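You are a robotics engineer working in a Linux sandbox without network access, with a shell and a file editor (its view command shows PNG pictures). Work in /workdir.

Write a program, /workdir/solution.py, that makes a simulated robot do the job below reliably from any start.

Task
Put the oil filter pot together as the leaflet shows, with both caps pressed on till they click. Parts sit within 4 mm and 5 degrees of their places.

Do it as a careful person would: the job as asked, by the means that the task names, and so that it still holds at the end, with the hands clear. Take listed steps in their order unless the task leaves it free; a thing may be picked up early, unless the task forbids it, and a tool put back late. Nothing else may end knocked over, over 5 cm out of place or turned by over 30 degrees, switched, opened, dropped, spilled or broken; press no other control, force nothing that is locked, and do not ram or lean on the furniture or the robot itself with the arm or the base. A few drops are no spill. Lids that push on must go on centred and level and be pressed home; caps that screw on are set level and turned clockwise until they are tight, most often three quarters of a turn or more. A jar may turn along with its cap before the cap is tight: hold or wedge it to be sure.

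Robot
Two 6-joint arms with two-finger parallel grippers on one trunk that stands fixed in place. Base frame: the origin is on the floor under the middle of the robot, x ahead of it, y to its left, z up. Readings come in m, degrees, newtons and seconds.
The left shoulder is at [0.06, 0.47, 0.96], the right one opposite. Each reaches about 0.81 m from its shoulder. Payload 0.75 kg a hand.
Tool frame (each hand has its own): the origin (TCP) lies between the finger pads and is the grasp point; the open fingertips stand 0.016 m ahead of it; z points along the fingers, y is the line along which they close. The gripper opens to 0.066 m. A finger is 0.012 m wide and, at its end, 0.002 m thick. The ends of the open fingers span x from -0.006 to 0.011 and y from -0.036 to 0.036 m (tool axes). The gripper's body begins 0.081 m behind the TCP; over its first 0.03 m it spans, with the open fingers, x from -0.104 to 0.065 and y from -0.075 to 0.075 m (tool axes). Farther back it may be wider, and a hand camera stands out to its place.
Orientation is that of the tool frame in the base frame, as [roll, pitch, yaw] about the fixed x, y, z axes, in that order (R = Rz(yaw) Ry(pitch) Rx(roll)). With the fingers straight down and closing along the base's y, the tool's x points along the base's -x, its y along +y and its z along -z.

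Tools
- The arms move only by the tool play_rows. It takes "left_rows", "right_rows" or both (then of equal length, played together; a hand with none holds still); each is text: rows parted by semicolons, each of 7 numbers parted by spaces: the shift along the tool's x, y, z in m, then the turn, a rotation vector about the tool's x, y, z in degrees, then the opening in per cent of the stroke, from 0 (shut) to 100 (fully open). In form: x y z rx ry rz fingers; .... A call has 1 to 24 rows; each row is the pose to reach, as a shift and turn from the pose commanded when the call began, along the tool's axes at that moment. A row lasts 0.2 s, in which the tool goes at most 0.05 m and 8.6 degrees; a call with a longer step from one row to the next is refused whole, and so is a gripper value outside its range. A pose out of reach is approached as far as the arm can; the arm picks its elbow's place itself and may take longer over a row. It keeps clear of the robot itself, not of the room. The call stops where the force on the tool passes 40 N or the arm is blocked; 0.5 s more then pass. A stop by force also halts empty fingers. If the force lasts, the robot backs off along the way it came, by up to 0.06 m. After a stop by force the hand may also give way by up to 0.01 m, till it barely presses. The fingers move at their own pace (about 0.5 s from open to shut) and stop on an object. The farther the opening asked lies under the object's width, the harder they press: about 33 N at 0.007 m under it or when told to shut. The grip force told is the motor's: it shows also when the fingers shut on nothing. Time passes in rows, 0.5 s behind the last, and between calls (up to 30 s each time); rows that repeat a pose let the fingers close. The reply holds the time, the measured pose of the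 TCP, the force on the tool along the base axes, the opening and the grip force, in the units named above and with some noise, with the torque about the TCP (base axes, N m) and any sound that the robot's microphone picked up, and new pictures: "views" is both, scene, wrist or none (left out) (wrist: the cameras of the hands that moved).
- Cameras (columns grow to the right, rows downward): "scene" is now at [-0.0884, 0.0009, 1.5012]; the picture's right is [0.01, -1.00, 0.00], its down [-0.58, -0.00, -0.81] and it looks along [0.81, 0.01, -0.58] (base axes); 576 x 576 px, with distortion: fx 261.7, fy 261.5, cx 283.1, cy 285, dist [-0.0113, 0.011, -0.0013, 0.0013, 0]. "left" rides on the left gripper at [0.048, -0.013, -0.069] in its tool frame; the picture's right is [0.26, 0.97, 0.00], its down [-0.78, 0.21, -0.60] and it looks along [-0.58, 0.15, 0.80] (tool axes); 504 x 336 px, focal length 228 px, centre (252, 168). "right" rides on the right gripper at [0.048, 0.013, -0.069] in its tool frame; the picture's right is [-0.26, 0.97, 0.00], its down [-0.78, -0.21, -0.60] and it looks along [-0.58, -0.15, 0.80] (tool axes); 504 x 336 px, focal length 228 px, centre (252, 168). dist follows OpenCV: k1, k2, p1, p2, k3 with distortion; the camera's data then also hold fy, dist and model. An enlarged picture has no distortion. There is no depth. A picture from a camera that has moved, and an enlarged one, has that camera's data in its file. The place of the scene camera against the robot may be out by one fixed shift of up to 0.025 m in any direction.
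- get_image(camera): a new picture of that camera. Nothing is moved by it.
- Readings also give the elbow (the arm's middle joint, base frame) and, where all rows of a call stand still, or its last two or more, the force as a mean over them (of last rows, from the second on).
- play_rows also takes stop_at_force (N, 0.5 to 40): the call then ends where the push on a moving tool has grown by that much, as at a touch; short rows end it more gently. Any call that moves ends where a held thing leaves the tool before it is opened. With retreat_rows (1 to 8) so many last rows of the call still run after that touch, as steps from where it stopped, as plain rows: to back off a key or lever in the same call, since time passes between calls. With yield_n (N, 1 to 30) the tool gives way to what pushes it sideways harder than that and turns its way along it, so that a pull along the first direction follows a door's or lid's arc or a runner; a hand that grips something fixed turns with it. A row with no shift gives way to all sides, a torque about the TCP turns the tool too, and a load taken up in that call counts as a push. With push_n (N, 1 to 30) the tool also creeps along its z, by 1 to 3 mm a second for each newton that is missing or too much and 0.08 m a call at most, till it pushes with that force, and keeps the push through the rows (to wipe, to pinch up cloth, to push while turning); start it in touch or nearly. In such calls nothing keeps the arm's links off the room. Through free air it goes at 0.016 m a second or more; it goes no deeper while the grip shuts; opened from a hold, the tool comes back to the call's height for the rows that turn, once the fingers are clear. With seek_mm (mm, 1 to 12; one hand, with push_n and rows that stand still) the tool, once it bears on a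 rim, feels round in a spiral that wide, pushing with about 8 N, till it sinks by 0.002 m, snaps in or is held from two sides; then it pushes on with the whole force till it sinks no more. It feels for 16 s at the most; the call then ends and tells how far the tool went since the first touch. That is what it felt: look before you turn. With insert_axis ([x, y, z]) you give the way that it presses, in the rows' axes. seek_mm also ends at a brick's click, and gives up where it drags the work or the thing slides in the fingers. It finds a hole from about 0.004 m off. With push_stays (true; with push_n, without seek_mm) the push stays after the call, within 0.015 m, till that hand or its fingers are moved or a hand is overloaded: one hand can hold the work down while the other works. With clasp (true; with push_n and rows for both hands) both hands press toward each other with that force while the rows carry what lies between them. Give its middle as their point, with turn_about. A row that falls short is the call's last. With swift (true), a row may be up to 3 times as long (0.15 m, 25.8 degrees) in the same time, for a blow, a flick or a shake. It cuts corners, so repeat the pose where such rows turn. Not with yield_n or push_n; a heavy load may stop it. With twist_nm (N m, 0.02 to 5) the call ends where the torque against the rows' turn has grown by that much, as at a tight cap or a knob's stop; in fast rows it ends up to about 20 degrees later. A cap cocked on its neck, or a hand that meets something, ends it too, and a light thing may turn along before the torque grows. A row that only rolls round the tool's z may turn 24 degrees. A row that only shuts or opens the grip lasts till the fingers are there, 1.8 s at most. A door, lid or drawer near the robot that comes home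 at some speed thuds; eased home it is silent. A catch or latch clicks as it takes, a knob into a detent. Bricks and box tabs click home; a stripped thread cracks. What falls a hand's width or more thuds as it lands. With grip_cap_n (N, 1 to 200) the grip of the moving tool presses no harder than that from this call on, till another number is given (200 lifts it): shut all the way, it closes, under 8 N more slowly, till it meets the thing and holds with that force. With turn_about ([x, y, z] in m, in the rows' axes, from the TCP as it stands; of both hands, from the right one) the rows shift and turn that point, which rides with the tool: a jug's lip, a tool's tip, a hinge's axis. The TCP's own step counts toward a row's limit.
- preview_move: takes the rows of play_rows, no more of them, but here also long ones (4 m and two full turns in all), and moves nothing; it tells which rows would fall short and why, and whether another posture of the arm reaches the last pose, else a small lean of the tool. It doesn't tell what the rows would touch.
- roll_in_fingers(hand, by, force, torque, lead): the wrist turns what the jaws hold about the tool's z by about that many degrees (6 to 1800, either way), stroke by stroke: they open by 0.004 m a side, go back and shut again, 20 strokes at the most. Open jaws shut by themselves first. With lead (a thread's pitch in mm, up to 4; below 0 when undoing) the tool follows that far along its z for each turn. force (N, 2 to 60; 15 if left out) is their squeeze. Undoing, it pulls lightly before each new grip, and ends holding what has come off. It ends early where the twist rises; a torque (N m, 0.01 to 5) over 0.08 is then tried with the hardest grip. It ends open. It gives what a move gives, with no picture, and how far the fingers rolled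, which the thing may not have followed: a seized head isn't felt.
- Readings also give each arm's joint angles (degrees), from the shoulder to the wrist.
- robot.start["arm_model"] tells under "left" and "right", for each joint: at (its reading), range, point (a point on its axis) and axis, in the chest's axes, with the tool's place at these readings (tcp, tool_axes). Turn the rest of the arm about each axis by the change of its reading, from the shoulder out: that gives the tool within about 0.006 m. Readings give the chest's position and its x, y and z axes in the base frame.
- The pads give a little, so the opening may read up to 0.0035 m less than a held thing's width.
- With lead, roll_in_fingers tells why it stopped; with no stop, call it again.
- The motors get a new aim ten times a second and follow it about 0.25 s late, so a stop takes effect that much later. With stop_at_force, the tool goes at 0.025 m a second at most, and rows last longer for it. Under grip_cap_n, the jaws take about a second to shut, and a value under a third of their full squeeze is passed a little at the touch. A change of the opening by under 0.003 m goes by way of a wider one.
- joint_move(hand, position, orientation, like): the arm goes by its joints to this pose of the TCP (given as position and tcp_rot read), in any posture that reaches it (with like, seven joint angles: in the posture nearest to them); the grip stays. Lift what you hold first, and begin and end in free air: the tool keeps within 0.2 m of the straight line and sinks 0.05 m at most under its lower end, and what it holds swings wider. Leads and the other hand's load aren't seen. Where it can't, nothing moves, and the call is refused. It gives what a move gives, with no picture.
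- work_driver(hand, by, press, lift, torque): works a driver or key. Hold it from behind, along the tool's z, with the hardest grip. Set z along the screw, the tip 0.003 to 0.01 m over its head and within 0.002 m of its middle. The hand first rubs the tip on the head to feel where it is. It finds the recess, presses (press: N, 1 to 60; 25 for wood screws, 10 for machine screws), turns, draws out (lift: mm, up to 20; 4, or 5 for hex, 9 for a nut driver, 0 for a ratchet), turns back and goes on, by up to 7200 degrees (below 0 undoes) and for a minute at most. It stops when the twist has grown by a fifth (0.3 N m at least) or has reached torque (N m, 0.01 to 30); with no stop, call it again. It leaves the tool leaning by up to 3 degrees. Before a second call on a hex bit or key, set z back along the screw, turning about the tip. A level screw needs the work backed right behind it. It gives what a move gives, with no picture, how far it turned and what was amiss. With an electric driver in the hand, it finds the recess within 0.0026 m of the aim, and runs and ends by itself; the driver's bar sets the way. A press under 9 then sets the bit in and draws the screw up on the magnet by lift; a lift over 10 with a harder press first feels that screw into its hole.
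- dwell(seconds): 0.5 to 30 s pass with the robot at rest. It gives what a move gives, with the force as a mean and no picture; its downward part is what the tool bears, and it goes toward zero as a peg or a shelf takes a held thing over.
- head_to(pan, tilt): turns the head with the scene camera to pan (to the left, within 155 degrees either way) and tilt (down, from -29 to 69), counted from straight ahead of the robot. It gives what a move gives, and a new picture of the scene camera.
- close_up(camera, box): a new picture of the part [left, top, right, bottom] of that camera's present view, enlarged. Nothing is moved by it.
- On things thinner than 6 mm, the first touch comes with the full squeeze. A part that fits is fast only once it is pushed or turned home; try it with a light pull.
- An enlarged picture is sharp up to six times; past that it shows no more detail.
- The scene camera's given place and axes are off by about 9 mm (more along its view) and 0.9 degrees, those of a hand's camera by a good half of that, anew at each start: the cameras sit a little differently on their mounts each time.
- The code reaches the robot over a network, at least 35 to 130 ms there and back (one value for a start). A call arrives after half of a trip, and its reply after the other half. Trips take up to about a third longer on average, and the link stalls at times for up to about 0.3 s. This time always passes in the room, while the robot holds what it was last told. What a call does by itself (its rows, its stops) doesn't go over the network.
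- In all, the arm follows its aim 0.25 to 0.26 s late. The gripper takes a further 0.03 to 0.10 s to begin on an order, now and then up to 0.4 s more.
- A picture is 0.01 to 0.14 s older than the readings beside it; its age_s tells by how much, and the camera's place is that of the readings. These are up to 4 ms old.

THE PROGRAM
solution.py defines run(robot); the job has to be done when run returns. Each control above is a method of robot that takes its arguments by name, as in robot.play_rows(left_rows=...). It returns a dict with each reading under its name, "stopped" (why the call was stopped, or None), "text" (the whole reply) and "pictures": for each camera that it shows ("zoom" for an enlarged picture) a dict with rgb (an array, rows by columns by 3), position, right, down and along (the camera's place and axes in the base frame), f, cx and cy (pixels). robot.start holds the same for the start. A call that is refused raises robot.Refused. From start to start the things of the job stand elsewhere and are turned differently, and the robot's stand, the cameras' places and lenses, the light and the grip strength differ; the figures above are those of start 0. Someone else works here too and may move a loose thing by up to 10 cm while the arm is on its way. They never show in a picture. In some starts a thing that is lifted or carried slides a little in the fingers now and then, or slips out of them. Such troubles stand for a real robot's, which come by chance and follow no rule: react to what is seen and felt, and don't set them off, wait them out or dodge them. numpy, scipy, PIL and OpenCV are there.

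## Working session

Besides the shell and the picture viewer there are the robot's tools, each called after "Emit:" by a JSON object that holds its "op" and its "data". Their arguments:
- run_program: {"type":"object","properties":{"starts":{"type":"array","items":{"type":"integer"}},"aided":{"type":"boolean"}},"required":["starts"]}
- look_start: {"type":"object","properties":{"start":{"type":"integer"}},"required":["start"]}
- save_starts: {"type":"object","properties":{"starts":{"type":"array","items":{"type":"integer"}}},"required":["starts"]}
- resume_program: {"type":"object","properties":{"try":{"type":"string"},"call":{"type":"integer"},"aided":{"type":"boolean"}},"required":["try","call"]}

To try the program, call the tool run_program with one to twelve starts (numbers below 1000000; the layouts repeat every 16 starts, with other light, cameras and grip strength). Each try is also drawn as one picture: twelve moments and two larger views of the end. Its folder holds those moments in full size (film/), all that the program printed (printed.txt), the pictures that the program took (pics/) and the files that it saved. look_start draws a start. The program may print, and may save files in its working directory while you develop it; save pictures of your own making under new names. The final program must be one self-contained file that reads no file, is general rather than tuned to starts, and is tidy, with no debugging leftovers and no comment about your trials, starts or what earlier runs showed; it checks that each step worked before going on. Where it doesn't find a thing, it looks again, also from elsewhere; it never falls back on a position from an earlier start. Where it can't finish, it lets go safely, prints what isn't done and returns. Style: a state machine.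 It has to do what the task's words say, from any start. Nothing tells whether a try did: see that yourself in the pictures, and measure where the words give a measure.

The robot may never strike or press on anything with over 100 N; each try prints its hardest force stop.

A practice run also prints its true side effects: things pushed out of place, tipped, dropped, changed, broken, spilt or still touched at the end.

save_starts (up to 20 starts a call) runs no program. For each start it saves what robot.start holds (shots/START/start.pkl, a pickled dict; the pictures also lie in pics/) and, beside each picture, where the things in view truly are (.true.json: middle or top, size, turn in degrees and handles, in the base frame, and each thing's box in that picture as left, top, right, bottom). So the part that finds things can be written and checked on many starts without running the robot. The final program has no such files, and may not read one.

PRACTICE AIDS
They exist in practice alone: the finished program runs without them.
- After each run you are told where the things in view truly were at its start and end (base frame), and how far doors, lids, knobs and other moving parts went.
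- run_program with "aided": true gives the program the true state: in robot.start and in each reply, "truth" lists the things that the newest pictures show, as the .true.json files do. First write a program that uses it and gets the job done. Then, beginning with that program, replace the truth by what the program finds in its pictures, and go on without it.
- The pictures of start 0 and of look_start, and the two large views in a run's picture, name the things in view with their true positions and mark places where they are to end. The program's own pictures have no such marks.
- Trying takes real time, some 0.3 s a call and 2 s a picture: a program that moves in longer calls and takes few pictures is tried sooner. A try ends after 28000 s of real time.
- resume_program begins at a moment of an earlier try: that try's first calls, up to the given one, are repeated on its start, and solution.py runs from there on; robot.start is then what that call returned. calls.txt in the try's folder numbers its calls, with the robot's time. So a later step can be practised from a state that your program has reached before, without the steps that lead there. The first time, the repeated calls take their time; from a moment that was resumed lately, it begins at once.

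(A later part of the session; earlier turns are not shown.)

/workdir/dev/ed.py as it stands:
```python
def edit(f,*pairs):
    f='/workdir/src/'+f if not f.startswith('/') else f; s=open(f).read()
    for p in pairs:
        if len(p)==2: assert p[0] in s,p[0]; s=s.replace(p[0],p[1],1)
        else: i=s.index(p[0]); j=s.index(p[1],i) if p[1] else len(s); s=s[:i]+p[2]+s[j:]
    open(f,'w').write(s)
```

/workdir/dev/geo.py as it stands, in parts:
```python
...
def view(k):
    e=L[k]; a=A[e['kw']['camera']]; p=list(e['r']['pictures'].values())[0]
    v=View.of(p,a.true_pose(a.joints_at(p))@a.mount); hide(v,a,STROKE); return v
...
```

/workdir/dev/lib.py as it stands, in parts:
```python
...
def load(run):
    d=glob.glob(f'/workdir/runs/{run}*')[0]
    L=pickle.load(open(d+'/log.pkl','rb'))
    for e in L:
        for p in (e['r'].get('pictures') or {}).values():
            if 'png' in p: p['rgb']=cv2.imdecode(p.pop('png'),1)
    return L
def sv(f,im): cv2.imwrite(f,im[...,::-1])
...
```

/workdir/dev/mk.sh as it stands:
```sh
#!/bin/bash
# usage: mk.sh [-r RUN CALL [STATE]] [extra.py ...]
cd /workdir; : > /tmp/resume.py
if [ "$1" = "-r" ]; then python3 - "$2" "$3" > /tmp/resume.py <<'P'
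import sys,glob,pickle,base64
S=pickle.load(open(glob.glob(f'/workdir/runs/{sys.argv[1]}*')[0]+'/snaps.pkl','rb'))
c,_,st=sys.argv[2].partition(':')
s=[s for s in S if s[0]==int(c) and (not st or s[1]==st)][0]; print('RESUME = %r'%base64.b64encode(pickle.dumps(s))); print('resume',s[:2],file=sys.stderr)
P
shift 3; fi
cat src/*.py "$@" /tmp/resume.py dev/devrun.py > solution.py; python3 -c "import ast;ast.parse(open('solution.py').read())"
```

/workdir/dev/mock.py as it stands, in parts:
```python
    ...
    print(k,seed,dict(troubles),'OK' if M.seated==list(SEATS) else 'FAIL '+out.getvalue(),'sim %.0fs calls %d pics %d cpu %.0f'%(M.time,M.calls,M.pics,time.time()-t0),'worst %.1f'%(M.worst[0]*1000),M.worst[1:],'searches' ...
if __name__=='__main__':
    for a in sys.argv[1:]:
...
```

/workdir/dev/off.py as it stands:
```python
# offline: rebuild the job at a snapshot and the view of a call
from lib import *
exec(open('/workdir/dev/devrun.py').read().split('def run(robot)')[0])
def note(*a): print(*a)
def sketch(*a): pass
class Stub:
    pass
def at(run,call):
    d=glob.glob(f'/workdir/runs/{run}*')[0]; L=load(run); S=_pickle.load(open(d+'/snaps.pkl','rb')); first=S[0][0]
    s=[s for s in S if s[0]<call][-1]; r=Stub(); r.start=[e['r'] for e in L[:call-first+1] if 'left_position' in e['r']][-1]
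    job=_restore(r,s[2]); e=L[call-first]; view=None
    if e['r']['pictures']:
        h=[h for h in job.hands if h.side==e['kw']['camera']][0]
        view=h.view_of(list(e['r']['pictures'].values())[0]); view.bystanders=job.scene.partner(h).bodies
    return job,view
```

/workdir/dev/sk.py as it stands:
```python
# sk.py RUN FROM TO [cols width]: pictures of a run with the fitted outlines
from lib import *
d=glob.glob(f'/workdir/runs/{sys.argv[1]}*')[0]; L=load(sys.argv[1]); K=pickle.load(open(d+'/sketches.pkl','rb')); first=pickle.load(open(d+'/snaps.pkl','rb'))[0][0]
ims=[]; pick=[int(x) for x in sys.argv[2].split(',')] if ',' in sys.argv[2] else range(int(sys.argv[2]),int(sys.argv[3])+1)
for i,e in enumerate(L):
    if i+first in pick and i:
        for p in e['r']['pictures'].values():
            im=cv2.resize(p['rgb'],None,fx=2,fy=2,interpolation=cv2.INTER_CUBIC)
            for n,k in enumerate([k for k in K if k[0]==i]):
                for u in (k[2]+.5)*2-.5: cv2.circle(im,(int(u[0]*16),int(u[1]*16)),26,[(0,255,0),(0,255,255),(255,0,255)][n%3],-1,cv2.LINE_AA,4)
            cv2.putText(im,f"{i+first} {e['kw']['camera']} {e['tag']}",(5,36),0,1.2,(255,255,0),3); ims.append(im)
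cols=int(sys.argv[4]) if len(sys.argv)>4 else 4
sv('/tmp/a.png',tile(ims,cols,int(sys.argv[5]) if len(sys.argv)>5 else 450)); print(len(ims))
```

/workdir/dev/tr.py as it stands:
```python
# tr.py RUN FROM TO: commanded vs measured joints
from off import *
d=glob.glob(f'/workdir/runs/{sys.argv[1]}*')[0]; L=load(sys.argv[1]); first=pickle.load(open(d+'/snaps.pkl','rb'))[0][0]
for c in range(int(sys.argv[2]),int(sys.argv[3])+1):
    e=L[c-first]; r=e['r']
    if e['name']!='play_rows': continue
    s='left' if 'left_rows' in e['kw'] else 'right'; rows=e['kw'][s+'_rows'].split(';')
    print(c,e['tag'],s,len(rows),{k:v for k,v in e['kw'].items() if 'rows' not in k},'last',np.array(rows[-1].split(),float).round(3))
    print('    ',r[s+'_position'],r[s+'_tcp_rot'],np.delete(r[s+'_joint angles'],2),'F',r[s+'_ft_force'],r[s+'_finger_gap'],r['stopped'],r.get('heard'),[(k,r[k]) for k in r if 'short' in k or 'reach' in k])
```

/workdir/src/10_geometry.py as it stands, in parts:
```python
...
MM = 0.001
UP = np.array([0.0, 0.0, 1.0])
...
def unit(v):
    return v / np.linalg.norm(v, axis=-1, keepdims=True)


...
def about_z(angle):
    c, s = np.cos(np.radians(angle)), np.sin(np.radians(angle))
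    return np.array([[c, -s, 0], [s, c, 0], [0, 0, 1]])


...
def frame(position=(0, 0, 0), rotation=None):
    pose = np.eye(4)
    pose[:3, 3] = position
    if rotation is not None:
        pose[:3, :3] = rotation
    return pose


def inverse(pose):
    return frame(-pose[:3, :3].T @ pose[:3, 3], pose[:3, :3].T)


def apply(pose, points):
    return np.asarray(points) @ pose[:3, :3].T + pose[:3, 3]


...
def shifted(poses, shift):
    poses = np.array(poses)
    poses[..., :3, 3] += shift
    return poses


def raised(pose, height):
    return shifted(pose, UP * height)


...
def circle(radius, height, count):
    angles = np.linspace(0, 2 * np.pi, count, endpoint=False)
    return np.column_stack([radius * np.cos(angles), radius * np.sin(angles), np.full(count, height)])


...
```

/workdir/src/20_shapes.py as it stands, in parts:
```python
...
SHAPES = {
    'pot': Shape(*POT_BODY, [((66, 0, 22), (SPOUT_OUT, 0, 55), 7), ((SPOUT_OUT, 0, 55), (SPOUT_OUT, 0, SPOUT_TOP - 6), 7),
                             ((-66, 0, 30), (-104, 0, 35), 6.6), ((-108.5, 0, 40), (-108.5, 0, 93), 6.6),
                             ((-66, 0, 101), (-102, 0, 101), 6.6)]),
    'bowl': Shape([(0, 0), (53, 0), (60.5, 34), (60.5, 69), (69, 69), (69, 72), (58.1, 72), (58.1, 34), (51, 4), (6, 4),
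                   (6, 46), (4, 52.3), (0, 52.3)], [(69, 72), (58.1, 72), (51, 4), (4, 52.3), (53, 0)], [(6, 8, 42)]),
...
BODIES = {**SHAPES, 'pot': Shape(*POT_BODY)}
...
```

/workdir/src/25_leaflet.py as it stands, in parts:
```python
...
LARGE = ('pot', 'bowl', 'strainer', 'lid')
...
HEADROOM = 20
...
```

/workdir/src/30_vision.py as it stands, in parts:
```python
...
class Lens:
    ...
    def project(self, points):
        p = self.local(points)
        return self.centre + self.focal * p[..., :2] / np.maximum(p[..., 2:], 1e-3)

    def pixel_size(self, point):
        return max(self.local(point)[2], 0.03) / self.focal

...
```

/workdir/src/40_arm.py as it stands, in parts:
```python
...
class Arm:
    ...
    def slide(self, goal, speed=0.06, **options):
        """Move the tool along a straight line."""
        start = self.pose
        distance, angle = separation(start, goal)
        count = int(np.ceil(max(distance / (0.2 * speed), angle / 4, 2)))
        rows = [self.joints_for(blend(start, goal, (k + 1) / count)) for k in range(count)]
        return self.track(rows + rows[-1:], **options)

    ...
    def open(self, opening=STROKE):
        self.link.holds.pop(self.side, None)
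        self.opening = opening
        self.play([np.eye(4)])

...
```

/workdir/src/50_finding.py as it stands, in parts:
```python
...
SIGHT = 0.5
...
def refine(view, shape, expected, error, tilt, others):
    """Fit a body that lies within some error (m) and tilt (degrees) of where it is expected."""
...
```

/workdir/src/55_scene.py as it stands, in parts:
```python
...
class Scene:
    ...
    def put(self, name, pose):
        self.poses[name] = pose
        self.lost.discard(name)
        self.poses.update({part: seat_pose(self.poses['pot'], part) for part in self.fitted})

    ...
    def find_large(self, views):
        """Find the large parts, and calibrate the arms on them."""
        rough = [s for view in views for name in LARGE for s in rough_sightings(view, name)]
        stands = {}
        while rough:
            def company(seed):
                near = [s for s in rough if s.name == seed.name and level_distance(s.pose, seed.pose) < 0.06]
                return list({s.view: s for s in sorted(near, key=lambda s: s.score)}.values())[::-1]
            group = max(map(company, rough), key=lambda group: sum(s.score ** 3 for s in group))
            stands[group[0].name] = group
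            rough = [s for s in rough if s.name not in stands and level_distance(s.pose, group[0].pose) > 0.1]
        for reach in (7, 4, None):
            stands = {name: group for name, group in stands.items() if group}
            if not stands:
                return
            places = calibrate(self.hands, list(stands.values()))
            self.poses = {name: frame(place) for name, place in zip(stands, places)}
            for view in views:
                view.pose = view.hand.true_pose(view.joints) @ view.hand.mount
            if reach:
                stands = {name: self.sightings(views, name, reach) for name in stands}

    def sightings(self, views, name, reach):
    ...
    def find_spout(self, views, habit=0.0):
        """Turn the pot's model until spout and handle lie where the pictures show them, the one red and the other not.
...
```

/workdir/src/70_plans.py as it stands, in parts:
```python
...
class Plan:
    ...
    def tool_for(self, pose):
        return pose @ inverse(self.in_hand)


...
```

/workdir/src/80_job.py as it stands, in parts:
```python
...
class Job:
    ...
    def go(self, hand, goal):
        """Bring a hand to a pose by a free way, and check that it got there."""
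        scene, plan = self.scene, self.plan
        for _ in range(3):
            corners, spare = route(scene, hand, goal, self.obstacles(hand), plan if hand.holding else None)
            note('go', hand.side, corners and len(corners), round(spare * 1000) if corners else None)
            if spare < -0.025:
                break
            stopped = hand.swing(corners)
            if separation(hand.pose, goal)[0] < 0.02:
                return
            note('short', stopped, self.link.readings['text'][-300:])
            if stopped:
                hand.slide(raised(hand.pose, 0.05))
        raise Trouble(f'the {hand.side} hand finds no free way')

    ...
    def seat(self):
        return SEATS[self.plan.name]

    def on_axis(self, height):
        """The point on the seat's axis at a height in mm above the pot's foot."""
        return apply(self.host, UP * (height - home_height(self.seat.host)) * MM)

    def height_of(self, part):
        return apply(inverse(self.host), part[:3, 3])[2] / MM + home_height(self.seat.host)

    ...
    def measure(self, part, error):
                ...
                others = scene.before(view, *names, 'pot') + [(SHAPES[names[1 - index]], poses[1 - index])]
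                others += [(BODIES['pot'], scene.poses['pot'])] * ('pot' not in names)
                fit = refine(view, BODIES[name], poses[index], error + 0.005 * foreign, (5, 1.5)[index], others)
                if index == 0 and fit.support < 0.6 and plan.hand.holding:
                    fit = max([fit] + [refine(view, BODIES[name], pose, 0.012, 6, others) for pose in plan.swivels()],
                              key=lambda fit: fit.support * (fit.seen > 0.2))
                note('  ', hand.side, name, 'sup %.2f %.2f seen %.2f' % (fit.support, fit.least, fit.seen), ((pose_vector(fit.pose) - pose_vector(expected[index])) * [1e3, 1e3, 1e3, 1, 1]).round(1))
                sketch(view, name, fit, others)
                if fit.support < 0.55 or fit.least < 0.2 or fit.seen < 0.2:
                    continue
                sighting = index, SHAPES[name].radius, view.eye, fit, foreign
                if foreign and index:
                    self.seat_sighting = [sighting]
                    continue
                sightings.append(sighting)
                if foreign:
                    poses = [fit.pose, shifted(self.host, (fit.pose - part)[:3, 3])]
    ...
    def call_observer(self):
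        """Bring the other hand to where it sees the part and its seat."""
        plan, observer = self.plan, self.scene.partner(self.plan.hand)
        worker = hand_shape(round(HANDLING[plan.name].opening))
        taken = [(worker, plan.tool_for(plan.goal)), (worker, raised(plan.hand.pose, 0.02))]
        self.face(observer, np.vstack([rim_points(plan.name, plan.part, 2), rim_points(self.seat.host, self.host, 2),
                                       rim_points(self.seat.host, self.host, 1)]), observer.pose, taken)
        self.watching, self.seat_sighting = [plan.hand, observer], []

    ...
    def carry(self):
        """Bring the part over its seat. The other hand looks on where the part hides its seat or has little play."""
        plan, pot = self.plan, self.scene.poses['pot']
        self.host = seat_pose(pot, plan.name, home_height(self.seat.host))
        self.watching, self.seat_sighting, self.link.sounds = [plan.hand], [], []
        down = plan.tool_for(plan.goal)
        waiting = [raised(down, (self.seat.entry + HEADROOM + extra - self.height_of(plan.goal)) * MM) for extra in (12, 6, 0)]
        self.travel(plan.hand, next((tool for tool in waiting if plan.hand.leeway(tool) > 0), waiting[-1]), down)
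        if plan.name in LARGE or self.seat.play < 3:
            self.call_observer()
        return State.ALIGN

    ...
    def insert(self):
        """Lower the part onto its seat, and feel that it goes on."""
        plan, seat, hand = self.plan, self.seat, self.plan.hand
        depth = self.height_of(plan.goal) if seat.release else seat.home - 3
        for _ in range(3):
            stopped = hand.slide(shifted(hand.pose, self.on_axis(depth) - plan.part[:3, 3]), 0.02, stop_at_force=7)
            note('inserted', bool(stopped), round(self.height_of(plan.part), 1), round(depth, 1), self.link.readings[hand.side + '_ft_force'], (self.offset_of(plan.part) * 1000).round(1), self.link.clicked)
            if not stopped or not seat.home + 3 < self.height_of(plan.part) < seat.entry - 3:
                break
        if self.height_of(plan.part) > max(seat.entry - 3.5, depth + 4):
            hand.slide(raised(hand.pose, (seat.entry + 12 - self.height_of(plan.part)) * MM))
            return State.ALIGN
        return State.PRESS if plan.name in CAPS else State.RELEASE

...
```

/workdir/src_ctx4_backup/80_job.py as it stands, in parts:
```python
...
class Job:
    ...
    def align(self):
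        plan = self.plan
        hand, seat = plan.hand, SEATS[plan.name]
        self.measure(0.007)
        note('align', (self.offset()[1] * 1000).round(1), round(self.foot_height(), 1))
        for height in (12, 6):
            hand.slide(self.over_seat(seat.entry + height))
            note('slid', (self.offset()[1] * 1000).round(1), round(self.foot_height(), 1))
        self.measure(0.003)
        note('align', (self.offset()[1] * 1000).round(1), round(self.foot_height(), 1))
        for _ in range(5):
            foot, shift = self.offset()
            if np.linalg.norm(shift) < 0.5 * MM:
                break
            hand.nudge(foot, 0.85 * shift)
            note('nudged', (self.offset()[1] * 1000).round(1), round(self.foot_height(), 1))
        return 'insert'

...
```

View /tmp/a.png

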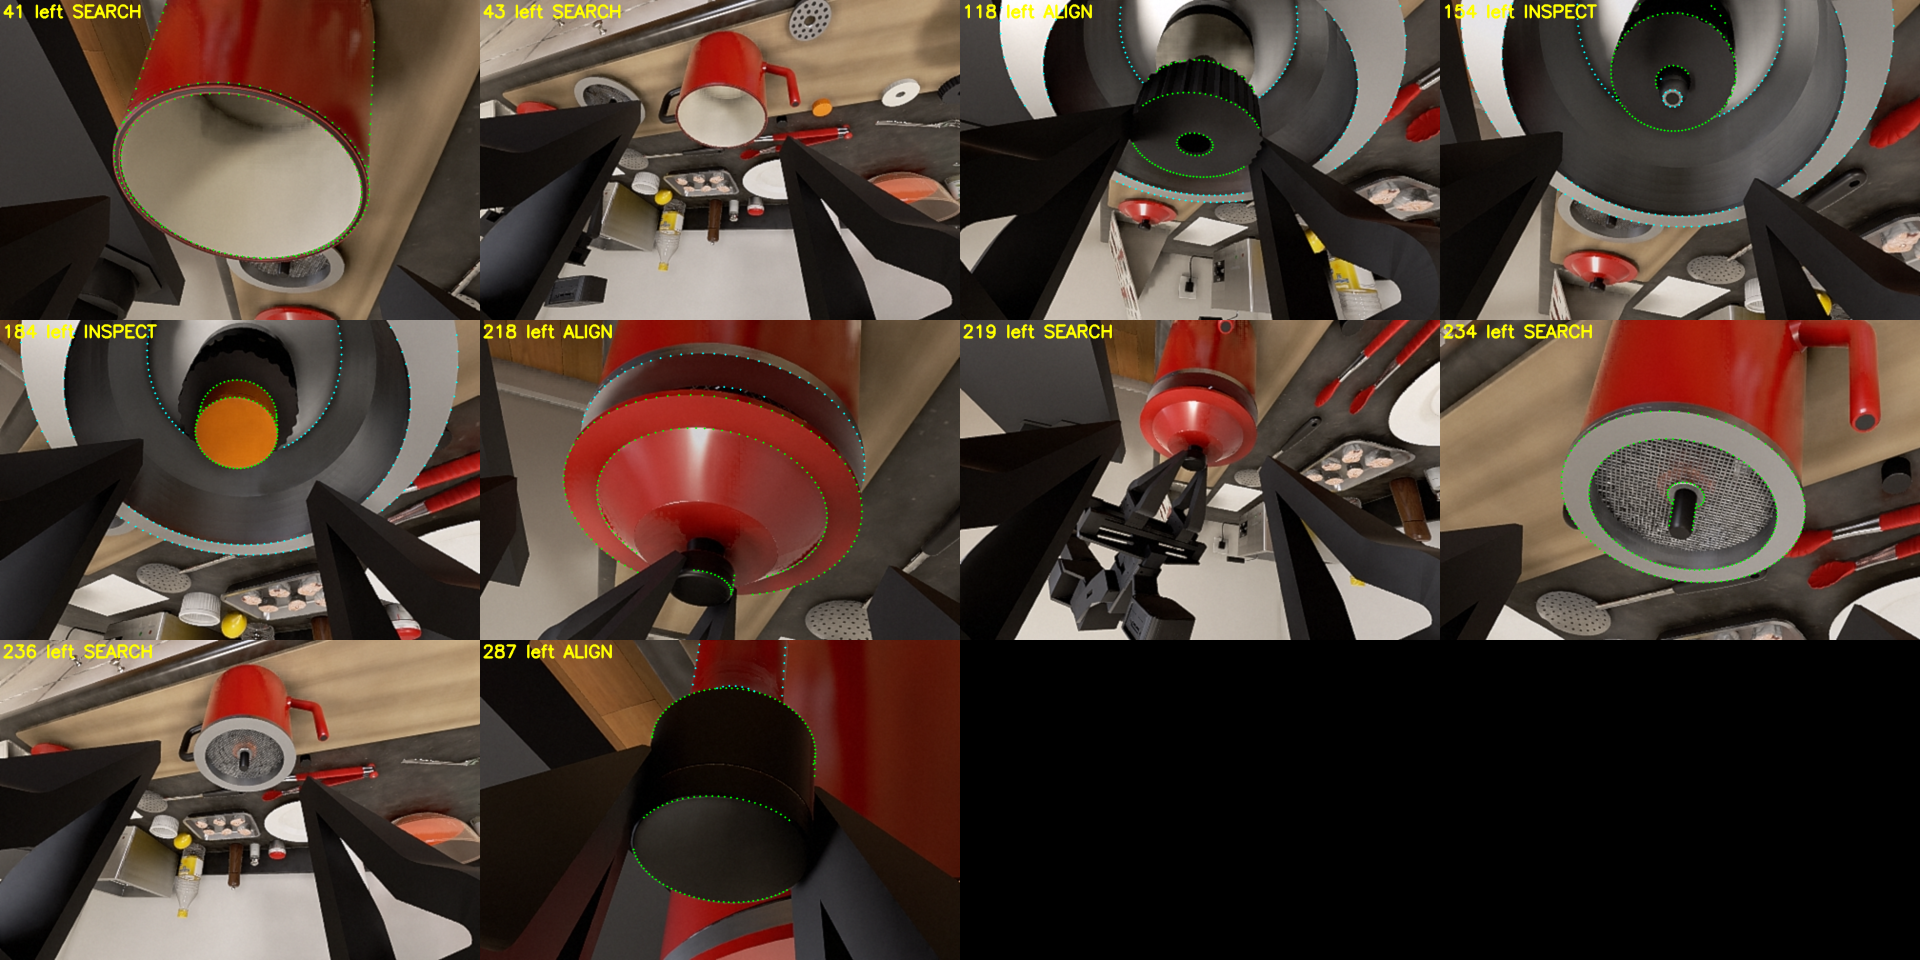

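```bash
cd /workdir/dev && export OMP_NUM_THREADS=1 OPENBLAS_NUM_THREADS=1; python3 - <<'P'
from ed import edit
edit('55_scene.py', ('''        for view in views:
            others = self.before(view, 'pot') + [(BODIES['pot'], self.poses['pot'])]
            for k, angle in enumerate(angles if np.linalg.norm(self.place('pot') - view.eye) < SIGHT + 0.05 else ()):
                pose = frame(self.place('pot'), about_z(angle))
''', '''        for view in (view for view in views if np.linalg.norm(self.place('pot') - view.eye) < SIGHT + 0.05):
            crown = self.poses[self.crown]
            fit = refine(view, BODIES[self.crown], crown, 0.008, 0.5, self.before(view, self.crown))
            place = self.place('pot') + (fit.pose - crown)[:3, 3] * (fit.support > 0.55 and fit.seen > 0.4)
            others = self.before(view, 'pot') + [(BODIES['pot'], frame(place))]
            for k, angle in enumerate(angles):
                pose = frame(place, about_z(angle))
'''))
edit('80_job.py', ('''        waiting = [raised(down, (self.seat.entry + HEADROOM + extra - self.height_of(plan.goal)) * MM) for extra in (12, 6, 0)]
''', '''        aside = shifted(down, unit((plan.hand.shoulder - down[:3, 3]) * [1, 1, 0]) * 0.03 * (plan.name in LARGE))
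        waiting = [raised(aside, (self.seat.entry + HEADROOM + extra - self.height_of(plan.goal)) * MM) for extra in (12, 6, 0)]
'''), ('''        taken = [(worker, plan.tool_for(plan.goal)), (worker, raised(plan.hand.pose, 0.02))]
''', '''        taken = [(worker, plan.tool_for(plan.goal)), (worker, raised(plan.hand.pose, 0.02)),
                 (SHAPES[plan.name], frame(self.on_axis(self.seat.entry + HEADROOM)))]
'''), ("fit.least < 0.2 or fit.seen < 0.2:", "fit.least < 0.2 or fit.seen < 0.16:"),
('''        """Lower the part onto its seat, and feel that it goes on."""
''', '''        """Lower the part onto its seat, and feel that it goes on.

        The joints' friction can set off a stop on force, so a stop only counts once the part sinks no further.
        """
'''), ('''        for _ in range(3):
            stopped = hand.slide(shifted(hand.pose, self.on_axis(depth)''', '''        for _ in range(5):
            before = self.height_of(plan.part)
            stopped = hand.slide(shifted(hand.pose, self.on_axis(depth)'''),
("            if not stopped or not seat.home + 3 < self.height_of(plan.part) < seat.entry - 3:\n", "            if not stopped or not seat.home + 3 < self.height_of(plan.part) < before - 1.5:\n"))
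P
cat > fs.py <<'P'
from off import *
def two(run,a,b):
    _,v1=at(run,a); job,v2=at(run,b); S=job.scene
    n=[s for s in pickle.load(open(glob.glob(f'/workdir/runs/{run}*')[0]+'/snaps.pkl','rb')) if s[0]>=b][0]
    S.put('pot',frame(pickle.loads(n[2])['scene']['poses']['pot'][:3,3],S.poses['pot'][:3,:3])); S.find_spout([v1,v2],0.05); S.find_spout([v1]); S.find_spout([v2])
    return S,v1,v2
if __name__=='__main__':
    two('021',40,43); two('021',233,236); two('019',47,51)
P
sed -i 's/^def sketch(\*a): pass/def sketch(*a): pass\nimport lib; lib.note=note; lib.sketch=sketch/' off.py; grep -n "get_image\|close_up" ../runs/021_start1/calls.txt | awk '{print $1}' | cut -d: -f2 | tr '\n' ' '; python3 fs.py
```

```text
2 3 5 6 8 10 12 15 17 19 21 23 25 28 40 41 43 45 53 54 57 58 63 64 66 75 78 83 85 93 98 103 105 114 118 121 127 130 133 136 139 142 145 149 154 156 163 170 173 176 184 186 195 196 199 200 205 206 209 217 218 219 220 222 223 225 226 233 234 236 238 249 250 255 256 259 260 265 266 269 279 280 287 288 295 296 299 300 303 304 307 308 312 313 315 316 323 324 spout 92 0.31 -0.12
spout 122 0.02 0.01
spout 92 0.26 -0.0
spout 94 0.3 0.01
spout 94 0.19 0.02
spout 90 0.15 0.02
spout 88 0.47 0.0
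spout 88 0.08 0.0
spout 88 0.35 0.01
```

```bash
cd /workdir/dev && export OMP_NUM_THREADS=1 OPENBLAS_NUM_THREADS=1; cat > nt.sh <<'P'
#!/bin/bash
# nt.sh RUN: the gist of a run's notes
cut -c1-190 /workdir/runs/$1*/notes.txt | grep -v ' go \|nudged\|^[0-9]*    \| face \|== \(CHOOSE\|APPROACH\|GRASP\|CARRY\|INSERT\|RELEASE\|INSPECT\|PRESS\|ALIGN\)'
P
chmod +x nt.sh; python3 mock.py 1 8 | cut -c1-150; ./mk.sh
```

```text
1 0 {} OK sim 311s calls 152 pics 67 cpu 13 worst 2.0 ('INSERT', 'clamp cap', 91) searches 1
8 0 {} OK sim 316s calls 154 pics 67 cpu 13 worst 3.4 ('PRESS', 'spout cap', 148) searches 1
```

Emit:
{"op": "run_program", "data": {"starts": [0]}}

```text
start 0: the program ran to its end; ended at 438 s after 258 calls; force stops 0; side effects: none; picture: runs/022_start0/film.png
truly, at the start (base frame, m): oil filter pot middle [0.51, -0.032, 0.988], turned -90.0 degrees; filter bowl middle [0.512, 0.418, 0.962], turned -85.0 degrees; support disc middle [0.463, 0.207, 0.93], turned 103.0 degrees; felt filter ring middle [0.607, 0.266, 0.927], turned 147.0 degrees; charcoal cartridge middle [0.426, 0.288, 0.935], turned -113.0 degrees; mesh strainer middle [0.487, -0.264, 0.941], turned -175.0 degrees; oil pot lid middle [0.532, -0.431, 0.951], turned 97.0 degrees; clamp cap middle [0.622, 0.096, 0.921], turned 101.0 degrees; spout cap middle [0.383, 0.111, 0.923], turned 38.0 degrees; oil pot board middle [0.495, -0.03, 0.92], turned -90.0 degrees
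truly, at the end (base frame, m): oil filter pot middle [0.453, 0.038, 0.988], turned -93.0 degrees; filter bowl middle [0.454, 0.042, 1.018], turned -126.0 degrees; felt filter ring middle [0.454, 0.042, 1.0], turned 63.0 degrees; charcoal cartridge middle [0.455, 0.041, 1.014], turned -163.0 degrees; mesh strainer middle [0.454, 0.043, 1.055], turned -120.0 degrees; oil pot lid middle [0.454, 0.044, 1.075], turned -117.0 degrees; clamp cap middle [0.454, 0.042, 1.031], turned 67.0 degrees; spout cap middle [0.459, 0.144, 1.038], turned -75.0 degrees
truly, parts that move: utensil drawer slides from 0 (shut) to 380 (open) mm: 0 at the start, 0 to 0 on the way, 0 at the end; middle drawer slides from 0 (shut) to 380 (open) mm: 0 at the start, 0 to 0 on the way, 0 at the end; narrow drawer slides from 0 (shut) to 380 (open) mm: 0 at the start, 0 to 0 on the way, 0 at the end
Done: all parts are in place, and both caps have clicked.
```

```bash
cd /workdir/dev; ./nt.sh 022
```

```text
0 == CALIBRATE 0s cpu 1
6 == SURVEY 15s cpu 1
45 spout 90 1.58 -0.24
45 votes support disc 2 1.35
45 votes felt ring 11 1.42
45 votes cartridge 4 1.29
45 votes clamp cap 2 1.3
45 votes spout cap 9 1.09
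45 {'strainer': [485.0, -261.0, 926.0], 'pot': [507.0, -28.0, 926.0], 'bowl': [504.0, 422.0, 926.0], 'lid': [530.0, -427.0, 926.0], 'support disc': [458.0, 208.0, 927.0], 'felt ring': [601.0
45 PLAN pot right False 4.3 lean 35 [451.  47. 926.]
47 closely right pot [ 1.4  0.5 -0.2 -0.2  0.2]
53 down False [ 0.1 -0.7 -0.8] 0.0033 True
53 == SLIDE_POT 211s cpu 73
54 slid None [ 0.7 -1.   1.7] 0.0032
55 slid [ 0.9  1.5 -0.7] 0.0032
57 == SEARCH 221s cpu 73
57 search pot right 0.7 0.95 [0.49 0.03 1.05]
60 closely right pot [-0.2  0.2 -0.3  0.1  0.1]
62 spout 86 0.45 0.01
62 PLAN bowl left True 5.3 lean 30 [449.  42. 980.]
64 closely left bowl [-1.1  0.7 -2.1  0.5 -0.5]
71 down False [-0.  -0.  -0.2] 0.011 True
77 measured [0, 0, 1] [ 23.2 -16.8   0.2] 151.1 2.2
81 measured [0, 0, 1] [-1.2 -0.6 -0. ] 125.7 0.4
82 inserted False 65.8 52.5 [0.6, -1.8, 5.0] [ 2.3  2.9 -0. ] False
87 measured [0, 0, 1] [ 0.2  0.5 -0. ] 58.2 0.7
87 SITS bowl True False
87 PLAN support disc left True 5.1 lean 25 [ 451.   42. 1023.]
89 closely left support disc [-2.9  2.1 -2.9  0.5 -0.2]
93 down False [-0.1  0.1  2.4] 0.0512 True
96 measured [0, 1] [-1.2  1.  -0. ] 141.9 0.4
99 measured [0, 1] [-1.1  0.6 -0. ] 114.4 0.4
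100 inserted False 96.6 97.5 [7.1, -6.9, 2.2] [-0.6  0.3 -0. ] False
104 measured [0, 1] [-0.9  0.5 -0. ] 60.1 2.5
104 SITS support disc True False
104 PLAN felt ring left True 5.7 lean 30 [ 450.   42. 1025.]
106 closely left felt ring [-1.7  3.4 -0.1  0.9  0.3]
111 down False [-0.7  0.  -2.7] 0.0528 True
115 measured [0, 1] [-1.6 -3.6  0. ] 142.6 1.4
120 measured [0, 1] [ 0.4  1.  -0. ] 113.2 0.4
121 inserted True 108.0 99.3 [4.9, -4.9, 2.5] [-0.9  1.3 -0. ] False
122 inserted False 94.4 99.3 [6.5, -5.9, 1.6] [-0.5 -0.8  0. ] False
126 measured [0, 1] [ 0.4 -0.3  0. ] 68.2 1.1
126 SITS felt ring True False
126 PLAN cartridge left True 4.8 lean 25 [ 449.   44. 1021.]
128 closely left cartridge [-2.1  3.4  0.3 -0.2  1.5]
132 down False [0.2 0.9 1.1] 0.0527 True
135 measured [0, 1] [-3.6  0.7 -0. ] 139.5 1.6
138 measured [1] [-0.1  0.8 -0. ] 113.0 0.2
141 measured [1, 0, 1] [-1.3 -1.3 -0. ] 112.0 1.7
147 measured [1, 0, 1] [ 0.6  1.1 -0. ] 114.0 2.0
148 inserted False 95.4 95.5 [6.5, -6.8, 2.9] [-0.6 -1.2  0. ] False
153 measured [0, 1, 0, 1] [ 1.1  1.4 -0. ] 79.4 2.0
153 SITS cartridge True False
153 PLAN clamp cap left True 7.0 lean 30 [ 450.   44. 1022.]
155 closely left clamp cap [-2.4  2.  -0.8  0.6  0.6]
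159 down False [ 0.8 -0.3  3.2] 0.0329 True
162 measured [0, 1] [-0.9  2.3 -0. ] 138.7 1.4
165 measured [0, 1] [-0.5 -0.2 -0. ] 114.4 0.7
166 inserted False 99.2 94 [5.6, -4.5, 4.4] [-0.2 -0.5  0. ] False
167 push 9 98.7 [2.7, -1.2, 9.5] [-0.3  0.  -0. ] False
168 HEARD snap
168 push 12 97.4 [1.5, -0.3, 13.4] [-0.3  0.2 -0. ] True
169 eased 97.4 [-1.1, 0.8, 8.5] True
173 measured [0, 1] [ 0.1 -0.5  0. ] 98.1 0.3
173 SITS clamp cap True True
173 PLAN strainer right True 5.2 lean 40 [ 449.   43. 1039.]
175 closely right strainer [ 2.4 -1.3  1.   0.2  0.1]
179 down False [-0.3  0.2  2.6] 0.0126 True
185 measured [0, 0, 1] [21.5 22.5  0. ] 152.3 0.9
190 measured [0, 0, 1] [-0.6 -0.2 -0. ] 131.7 0.3
191 inserted False 114.5 111 [5.7, 7.4, 5.2] [ 0.3 -1.1 -0. ] False
196 measured [0, 0, 1] [-0.2 -1.5 -0. ] 114.4 0.3
196 SITS strainer True False
196 PLAN lid right True 5.9 lean 45 [ 452.   44. 1048.]
199 closely right lid [ 2.7 -0.9  0.2 -0.1 -0.3]
203 down False [-0.2 -0.6  2.5] 0.0287 True
208 measured [0, 0, 1] [20.9 23.6 -0. ] 159.1 1.9
213 measured [0, 0, 1] [0.2 0.4 0. ] 129.8 0.8
214 inserted False 123.3 120.4 [6.5, 8.0, 2.2] [ 0.3 -1.1 -0. ] False
219 measured [0, 0, 1] [ 0.3 -1.3 -0. ] 123.4 0.0
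219 SITS lid True False
219 PLAN spout cap left True 5.4 lean 45 [ 459.  150. 1027.]
223 closely left spout cap [-4.6  2.7 -1.   0.8  1.6]
230 down False [-0.9 -1.1 -0.9] 0.0218 True
236 measured [0, 1, 0, 1] [-9.  -6.6  0. ] 150.5 1.5
243 measured [0, 1, 0, 1] [-1.7  1.2 -0. ] 123.6 1.0
247 measured [0, 1, 0, 1] [ 0.6 -0.4  0. ] 124.5 1.0
248 inserted True 114.6 99 [-5.4, 1.5, -1.7] [-0.8 -0.2  0. ] False
249 inserted False 105.6 99 [1.7, -0.2, 3.7] [-0.9  0.   0. ] False
250 HEARD snap
250 push 9 104.5 [1.7, 1.6, 9.9] [-0.9 -0.2  0. ] True
251 eased 104.5 [0.0, 0.9, 4.7] True
256 measured [0, 0, 1] [-0.8 -0.1  0. ] 104.6 0.9
256 SITS spout cap True True
256 == WITHDRAW 801s cpu 105
258 END None
```

```bash
cd /workdir/dev && export OMP_NUM_THREADS=1 OPENBLAS_NUM_THREADS=1; grep -n "pot" lib.py cover.py s6.py | head -20; python3 -c "
import json,glob
f=sorted(glob.glob('/workdir/shots/0/pics/*scene*.true.json'))[0]; d=json.load(open(f)); print(json.dumps(d)[:2500])"; ls ../runs/022_start0 ../runs/022_start0/film; cut -c1-170 ../runs/022_start0/notes.txt | awk '$1>=72 && $1<=87'; python3 tr.py 022 78 85; python3 sk.py 022 77,81,86,87,185,196,208,219 0 4 480
```

```text
cover.py:3:NAMES={'pot':'oil filter pot','bowl':'filter bowl','support disc':'support disc','felt ring':'felt filter ring','cartridge':'charcoal cartridge','clamp cap':'clamp cap','strainer':'mesh strainer','lid':'oil pot lid','spout cap':'spout cap','board':'oil pot board'}
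cover.py:11:        if n=='pot': R=about_z(t['yaw']+180); c=c+R[:,0]*.0023
cover.py:13:            bx=T['oil pot board']['centre'][0] if 'oil pot board' in T else T['oil filter pot']['centre'][0]
cover.py:21:    if k==7: T['oil pot board']=dict(centre=[.495,.0,.92],yaw=-90)
cover.py:26:    for side,names,count in (('left',('pot','bowl'),5),('right',('pot','strainer','lid'),4)):
cover.py:37:                B=Ly['board']; g=apply(B,lattice(span(.13,.043),np.arange(-.08,.46,.045),[.005])); g=g[(g[:,1]>.04)&(np.linalg.norm((g-Ly['pot'][:3,3])[:,:2],axis=1)>.1)&(np.linalg.norm((g-Ly['bowl'][:3,3])[:,:2],axis=1)>.11)]
cover.py:39:                    ok=unhidden(v,g,[(SHAPES[n],Ly[n]) for n in('pot','bowl')])&(np.linalg.norm(g-v.eye,axis=1)<.45)
{"time_s": 0.0, "things": [{"name": "oil filter pot", "centre": [0.51, -0.032, 0.988], "size": [0.23, 0.132, 0.125], "yaw": -90.0, "tilt": 0, "foot_top_z": [0.926, 1.051], "box": [258, 277, 335, 337]}, {"name": "filter bowl", "centre": [0.512, 0.418, 0.962], "size": [0.138, 0.138, 0.072], "yaw": -85.0, "tilt": 0, "foot_top_z": [0.926, 0.998], "box": [121, 291, 172, 335]}, {"name": "support disc", "centre": [0.463, 0.207, 0.93], "size": [0.054, 0.054, 0.009], "yaw": 103.0, "tilt": 0, "foot_top_z": [0.926, 0.935], "box": [207, 324, 226, 340]}, {"name": "felt filter ring", "centre": [0.607, 0.266, 0.927], "size": [0.054, 0.054, 0.01], "yaw": 147.0, "tilt": 18, "foot_top_z": [0.911, 0.944], "box": [200, 298, 217, 306]}, {"name": "charcoal cartridge", "centre": [0.426, 0.288, 0.935], "size": [0.054, 0.054, 0.018], "yaw": -113.0, "tilt": 0, "foot_top_z": [0.926, 0.944], "box": [176, 331, 196, 349]}, {"name": "mesh strainer", "centre": [0.487, -0.264, 0.941], "size": [0.138, 0.138, 0.03], "yaw": -175.0, "tilt": 0, "foot_top_z": [0.926, 0.956],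 "box": [349, 307, 397, 340]}, {"name": "oil pot lid", "centre": [0.532, -0.431, 0.951], "size": [0.138, 0.138, 0.051], "yaw": 97.0, "tilt": 0, "foot_top_z": [0.926, 0.977], "box": [397, 300, 445, 330]}, {"name": "clamp cap", "centre": [0.622, 0.096, 0.921], "size": [0.034, 0.034, 0.014], "yaw": 101.0, "tilt": 0, "foot_top_z": [0.914, 0.928], "box": [253, 296, 259, 305]}, {"name": "spout cap", "centre": [0.383, 0.111, 0.923], "size": [0.023, 0.023, 0.018], "yaw": 38.0, "tilt": 0, "foot_top_z": [0.914, 0.932], "box": [242, 349, 251, 360]}, {"name": "oil pot board", "centre": [0.495, -0.03, 0.92], "size": [0.94, 0.2, 0.012], "yaw": -90.0, "tilt": 0, "foot_top_z": [0.914, 0.926], "box": [132, 304, 464, 353]}]}
../runs/022_start0:
calls.txt
film
film.png
log.pkl
notes.txt
pics
printed.txt
sketches.pkl
snaps.pkl
solution.py

../runs/022_start0/film:
00_0s.png
01_21s.png
02_54s.png
03_73s.png
04_119s.png
05_148s.png
06_191s.png
07_231s.png
08_273s.png
09_321s.png
10_382s.png
11_438s.png
72 == CARRY 255s cpu 78
72 go right 1 21
73 go left 2 4
74 face right 0.27 0.7
74 go right 1 21
75 == ALIGN 270s cpu 78
76    left bowl sup 0.75 0.62 seen 0.29 [-0.   0.2 -0.1  0.1  0.1]
76    left pot sup 0.00 0.00 seen 0.00 [0. 0. 0. 0. 0.]
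77    right bowl sup 0.73 0.70 seen 0.74 [-0.6 -0.9 -0.2 -0.3  1.1]
77    right pot sup 0.66 0.57 seen 0.68 [ 1.7 -0.4 -2.5 -0.8  0.4]
77 measured [0, 0, 1] [ 23.2 -16.8   0.2] 151.1 2.2
80    left bowl sup 0.74 0.62 seen 0.29 [-0.6  0.2  0.3  0.1 -0.2]
80    left pot sup 0.00 0.00 seen 0.00 [0. 0. 0. 0. 0.]
81    right bowl sup 0.81 0.65 seen 0.74 [-1.1 -1.3 -0.1 -0.4  0.8]
81    right pot sup 0.55 0.50 seen 0.67 [-1.8 -2.  -0.5 -0.5  0.5]
81 measured [0, 0, 1] [-1.2 -0.6 -0. ] 125.7 0.4
81 == INSERT 291s cpu 79
82 inserted False 65.8 52.5 [0.6, -1.8, 5.0] [ 2.3  2.9 -0. ] False
82 == RELEASE 300s cpu 79
84 == INSPECT 304s cpu 79
86    left bowl sup 0.93 0.88 seen 0.42 [-1.8 -1.9  3.2  0.4 -0.1]
86    left pot sup 0.00 0.00 seen 0.00 [0. 0. 0. 0. 0.]
87    right bowl sup 0.85 0.79 seen 0.85 [-1.4 -2.2  2.1  0.3  0.6]
87    right pot sup 0.33 0.04 seen 0.32 [ 1.  -0.6 -4.   0.6 -0.8]
87 measured [0, 0, 1] [ 0.2  0.5 -0. ] 58.2 0.7
87 SITS bowl True False
87 == CHOOSE 309s cpu 80
87 PLAN support disc left True 5.1 lean 25 [ 451.   42. 1023.]
87 == APPROACH 309s cpu 81
87 go left 2 9
78 ALIGN left 4 {} last [-0.015  0.005  0.036  1.064 -0.771 -0.75   0.   ]
     [0.4522, 0.0402, 1.1231] [-177.7, 33.6, 140.2] [48.5 25.7 47.9 -2.7 73.   8. ] F [-4.9, 5.0, -5.0] 0.011 None None []
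79 ALIGN left 3 {} last [ 0.003 -0.003 -0.001  0.092 -0.789  0.039  0.   ]
     [0.4533, 0.0381, 1.1076] [-177.9, 33.2, 140.2] [48.6 25.6 50.9 -2.8 70.4  8.2] F [8.1, -7.8, 2.2] 0.011 None None []
82 INSERT left 20 {'stop_at_force': 7} last [0.039 0.001 0.062 0.049 0.006 0.014 0.   ]
     [0.45, 0.034, 1.0479] [-177.8, 34.3, 139.8] [49.2 23.2 66.8 -3.4 56.   9.3] F [0.6, -1.8, 5.0] 0.0111 None None []
83 RELEASE left 1 {} last [ 0.     0.     0.     0.     0.     0.    45.455]
     [0.4502, 0.0337, 1.0476] [-177.5, 34.4, 139.9] [49.1 23.1 66.9 -3.1 55.7  9.2] F [2.2, -3.7, 1.3] 0.0301 None None []
84 RELEASE left 9 {} last [-0.046 -0.003 -0.063 -0.09   1.038  0.089 45.455]
     [0.4507, 0.0352, 1.131] [-177.8, 34.0, 139.9] [49.  27.  44.3 -2.9 74.9  8.1] F [-4.6, 5.2, -4.2] 0.0301 None None []
85 INSPECT left 1 {} last [  0.   0.   0.   0.   0.   0. 100.]
     [0.4504, 0.0348, 1.1314] [-177.6, 33.9, 140.0] [49.  27.1 44.  -2.7 75.1  8.1] F [-2.6, 2.2, -2.0] 0.066 None None []
8
```

View /tmp/a.png

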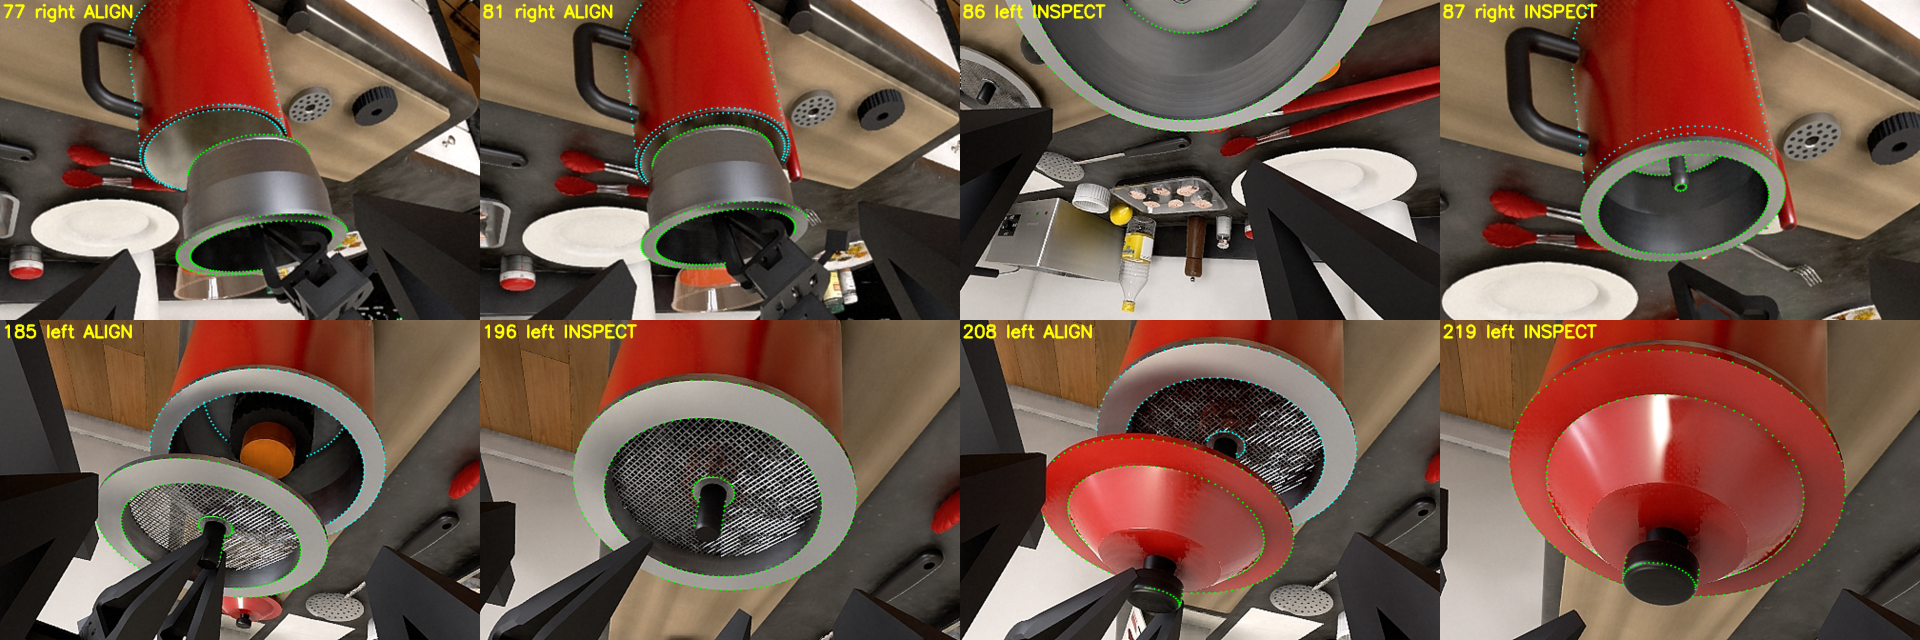

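```bash
cd /workdir/dev && export OMP_NUM_THREADS=1 OPENBLAS_NUM_THREADS=1; cat > rim.py <<'P'
from off import *
def sk(run,call,name):
    d=glob.glob(f'/workdir/runs/{run}*')[0]; K=pickle.load(open(d+'/sketches.pkl','rb')); job,v=at(run,call)
    k=[k for k in K if k[0]==call and k[1]==name][0]; v.pose=k[4]; return job,v,k[3]
if __name__=='__main__':
    rows=[]
    for run,c in (('021',41),('019',30),('019',48),('022',60),('022',77),('021',54)):
        job,v,P=sk(run,c,'pot')
        # unwrap the top plane round the rim
        a=np.radians(np.arange(0,360,.25)); e=apply(inverse(P),v.eye); a=a+np.arctan2(e[1],e[0])-np.pi/2; r=np.arange(54,76,.1)*MM
        pts=np.stack([r[:,None]*np.cos(a),r[:,None]*np.sin(a),0*a+0*r[:,None]+.1245],-1); u=v.project(apply(P,pts)).astype(np.float32)
        im=cv2.remap(v.rgb,u[...,0],u[...,1],cv2.INTER_CUBIC); im=(255*(im/255)**.7).astype(np.uint8)
        for (rr,z),col in zip(SHAPES['pot'].rims[:2],((0,255,0),(0,255,255))):
            q=np.stack([rr*np.cos(a),rr*np.sin(a),0*a+z],-1); q=e+(q-e)*((.1245-e[2])/(z-e[2])); rq=np.hypot(q[:,0],q[:,1])
            for x in range(0,len(a),12): cv2.circle(im,(x,int((rq[x]/MM-54)*10)),1,col,-1)
        cv2.putText(im,f'{run}:{c} elev {np.degrees(np.arctan2(e[2]-.1245,np.hypot(*e[:2]))):.0f} px {v.pixel_size(P[:3,3]+UP*.12)*1000:.2f}',(5,20),0,.6,(255,255,0),2); rows.append(im)
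    sv('/tmp/a.png',np.vstack(rows))
P
python3 rim.py
```

```text
(no output)
```

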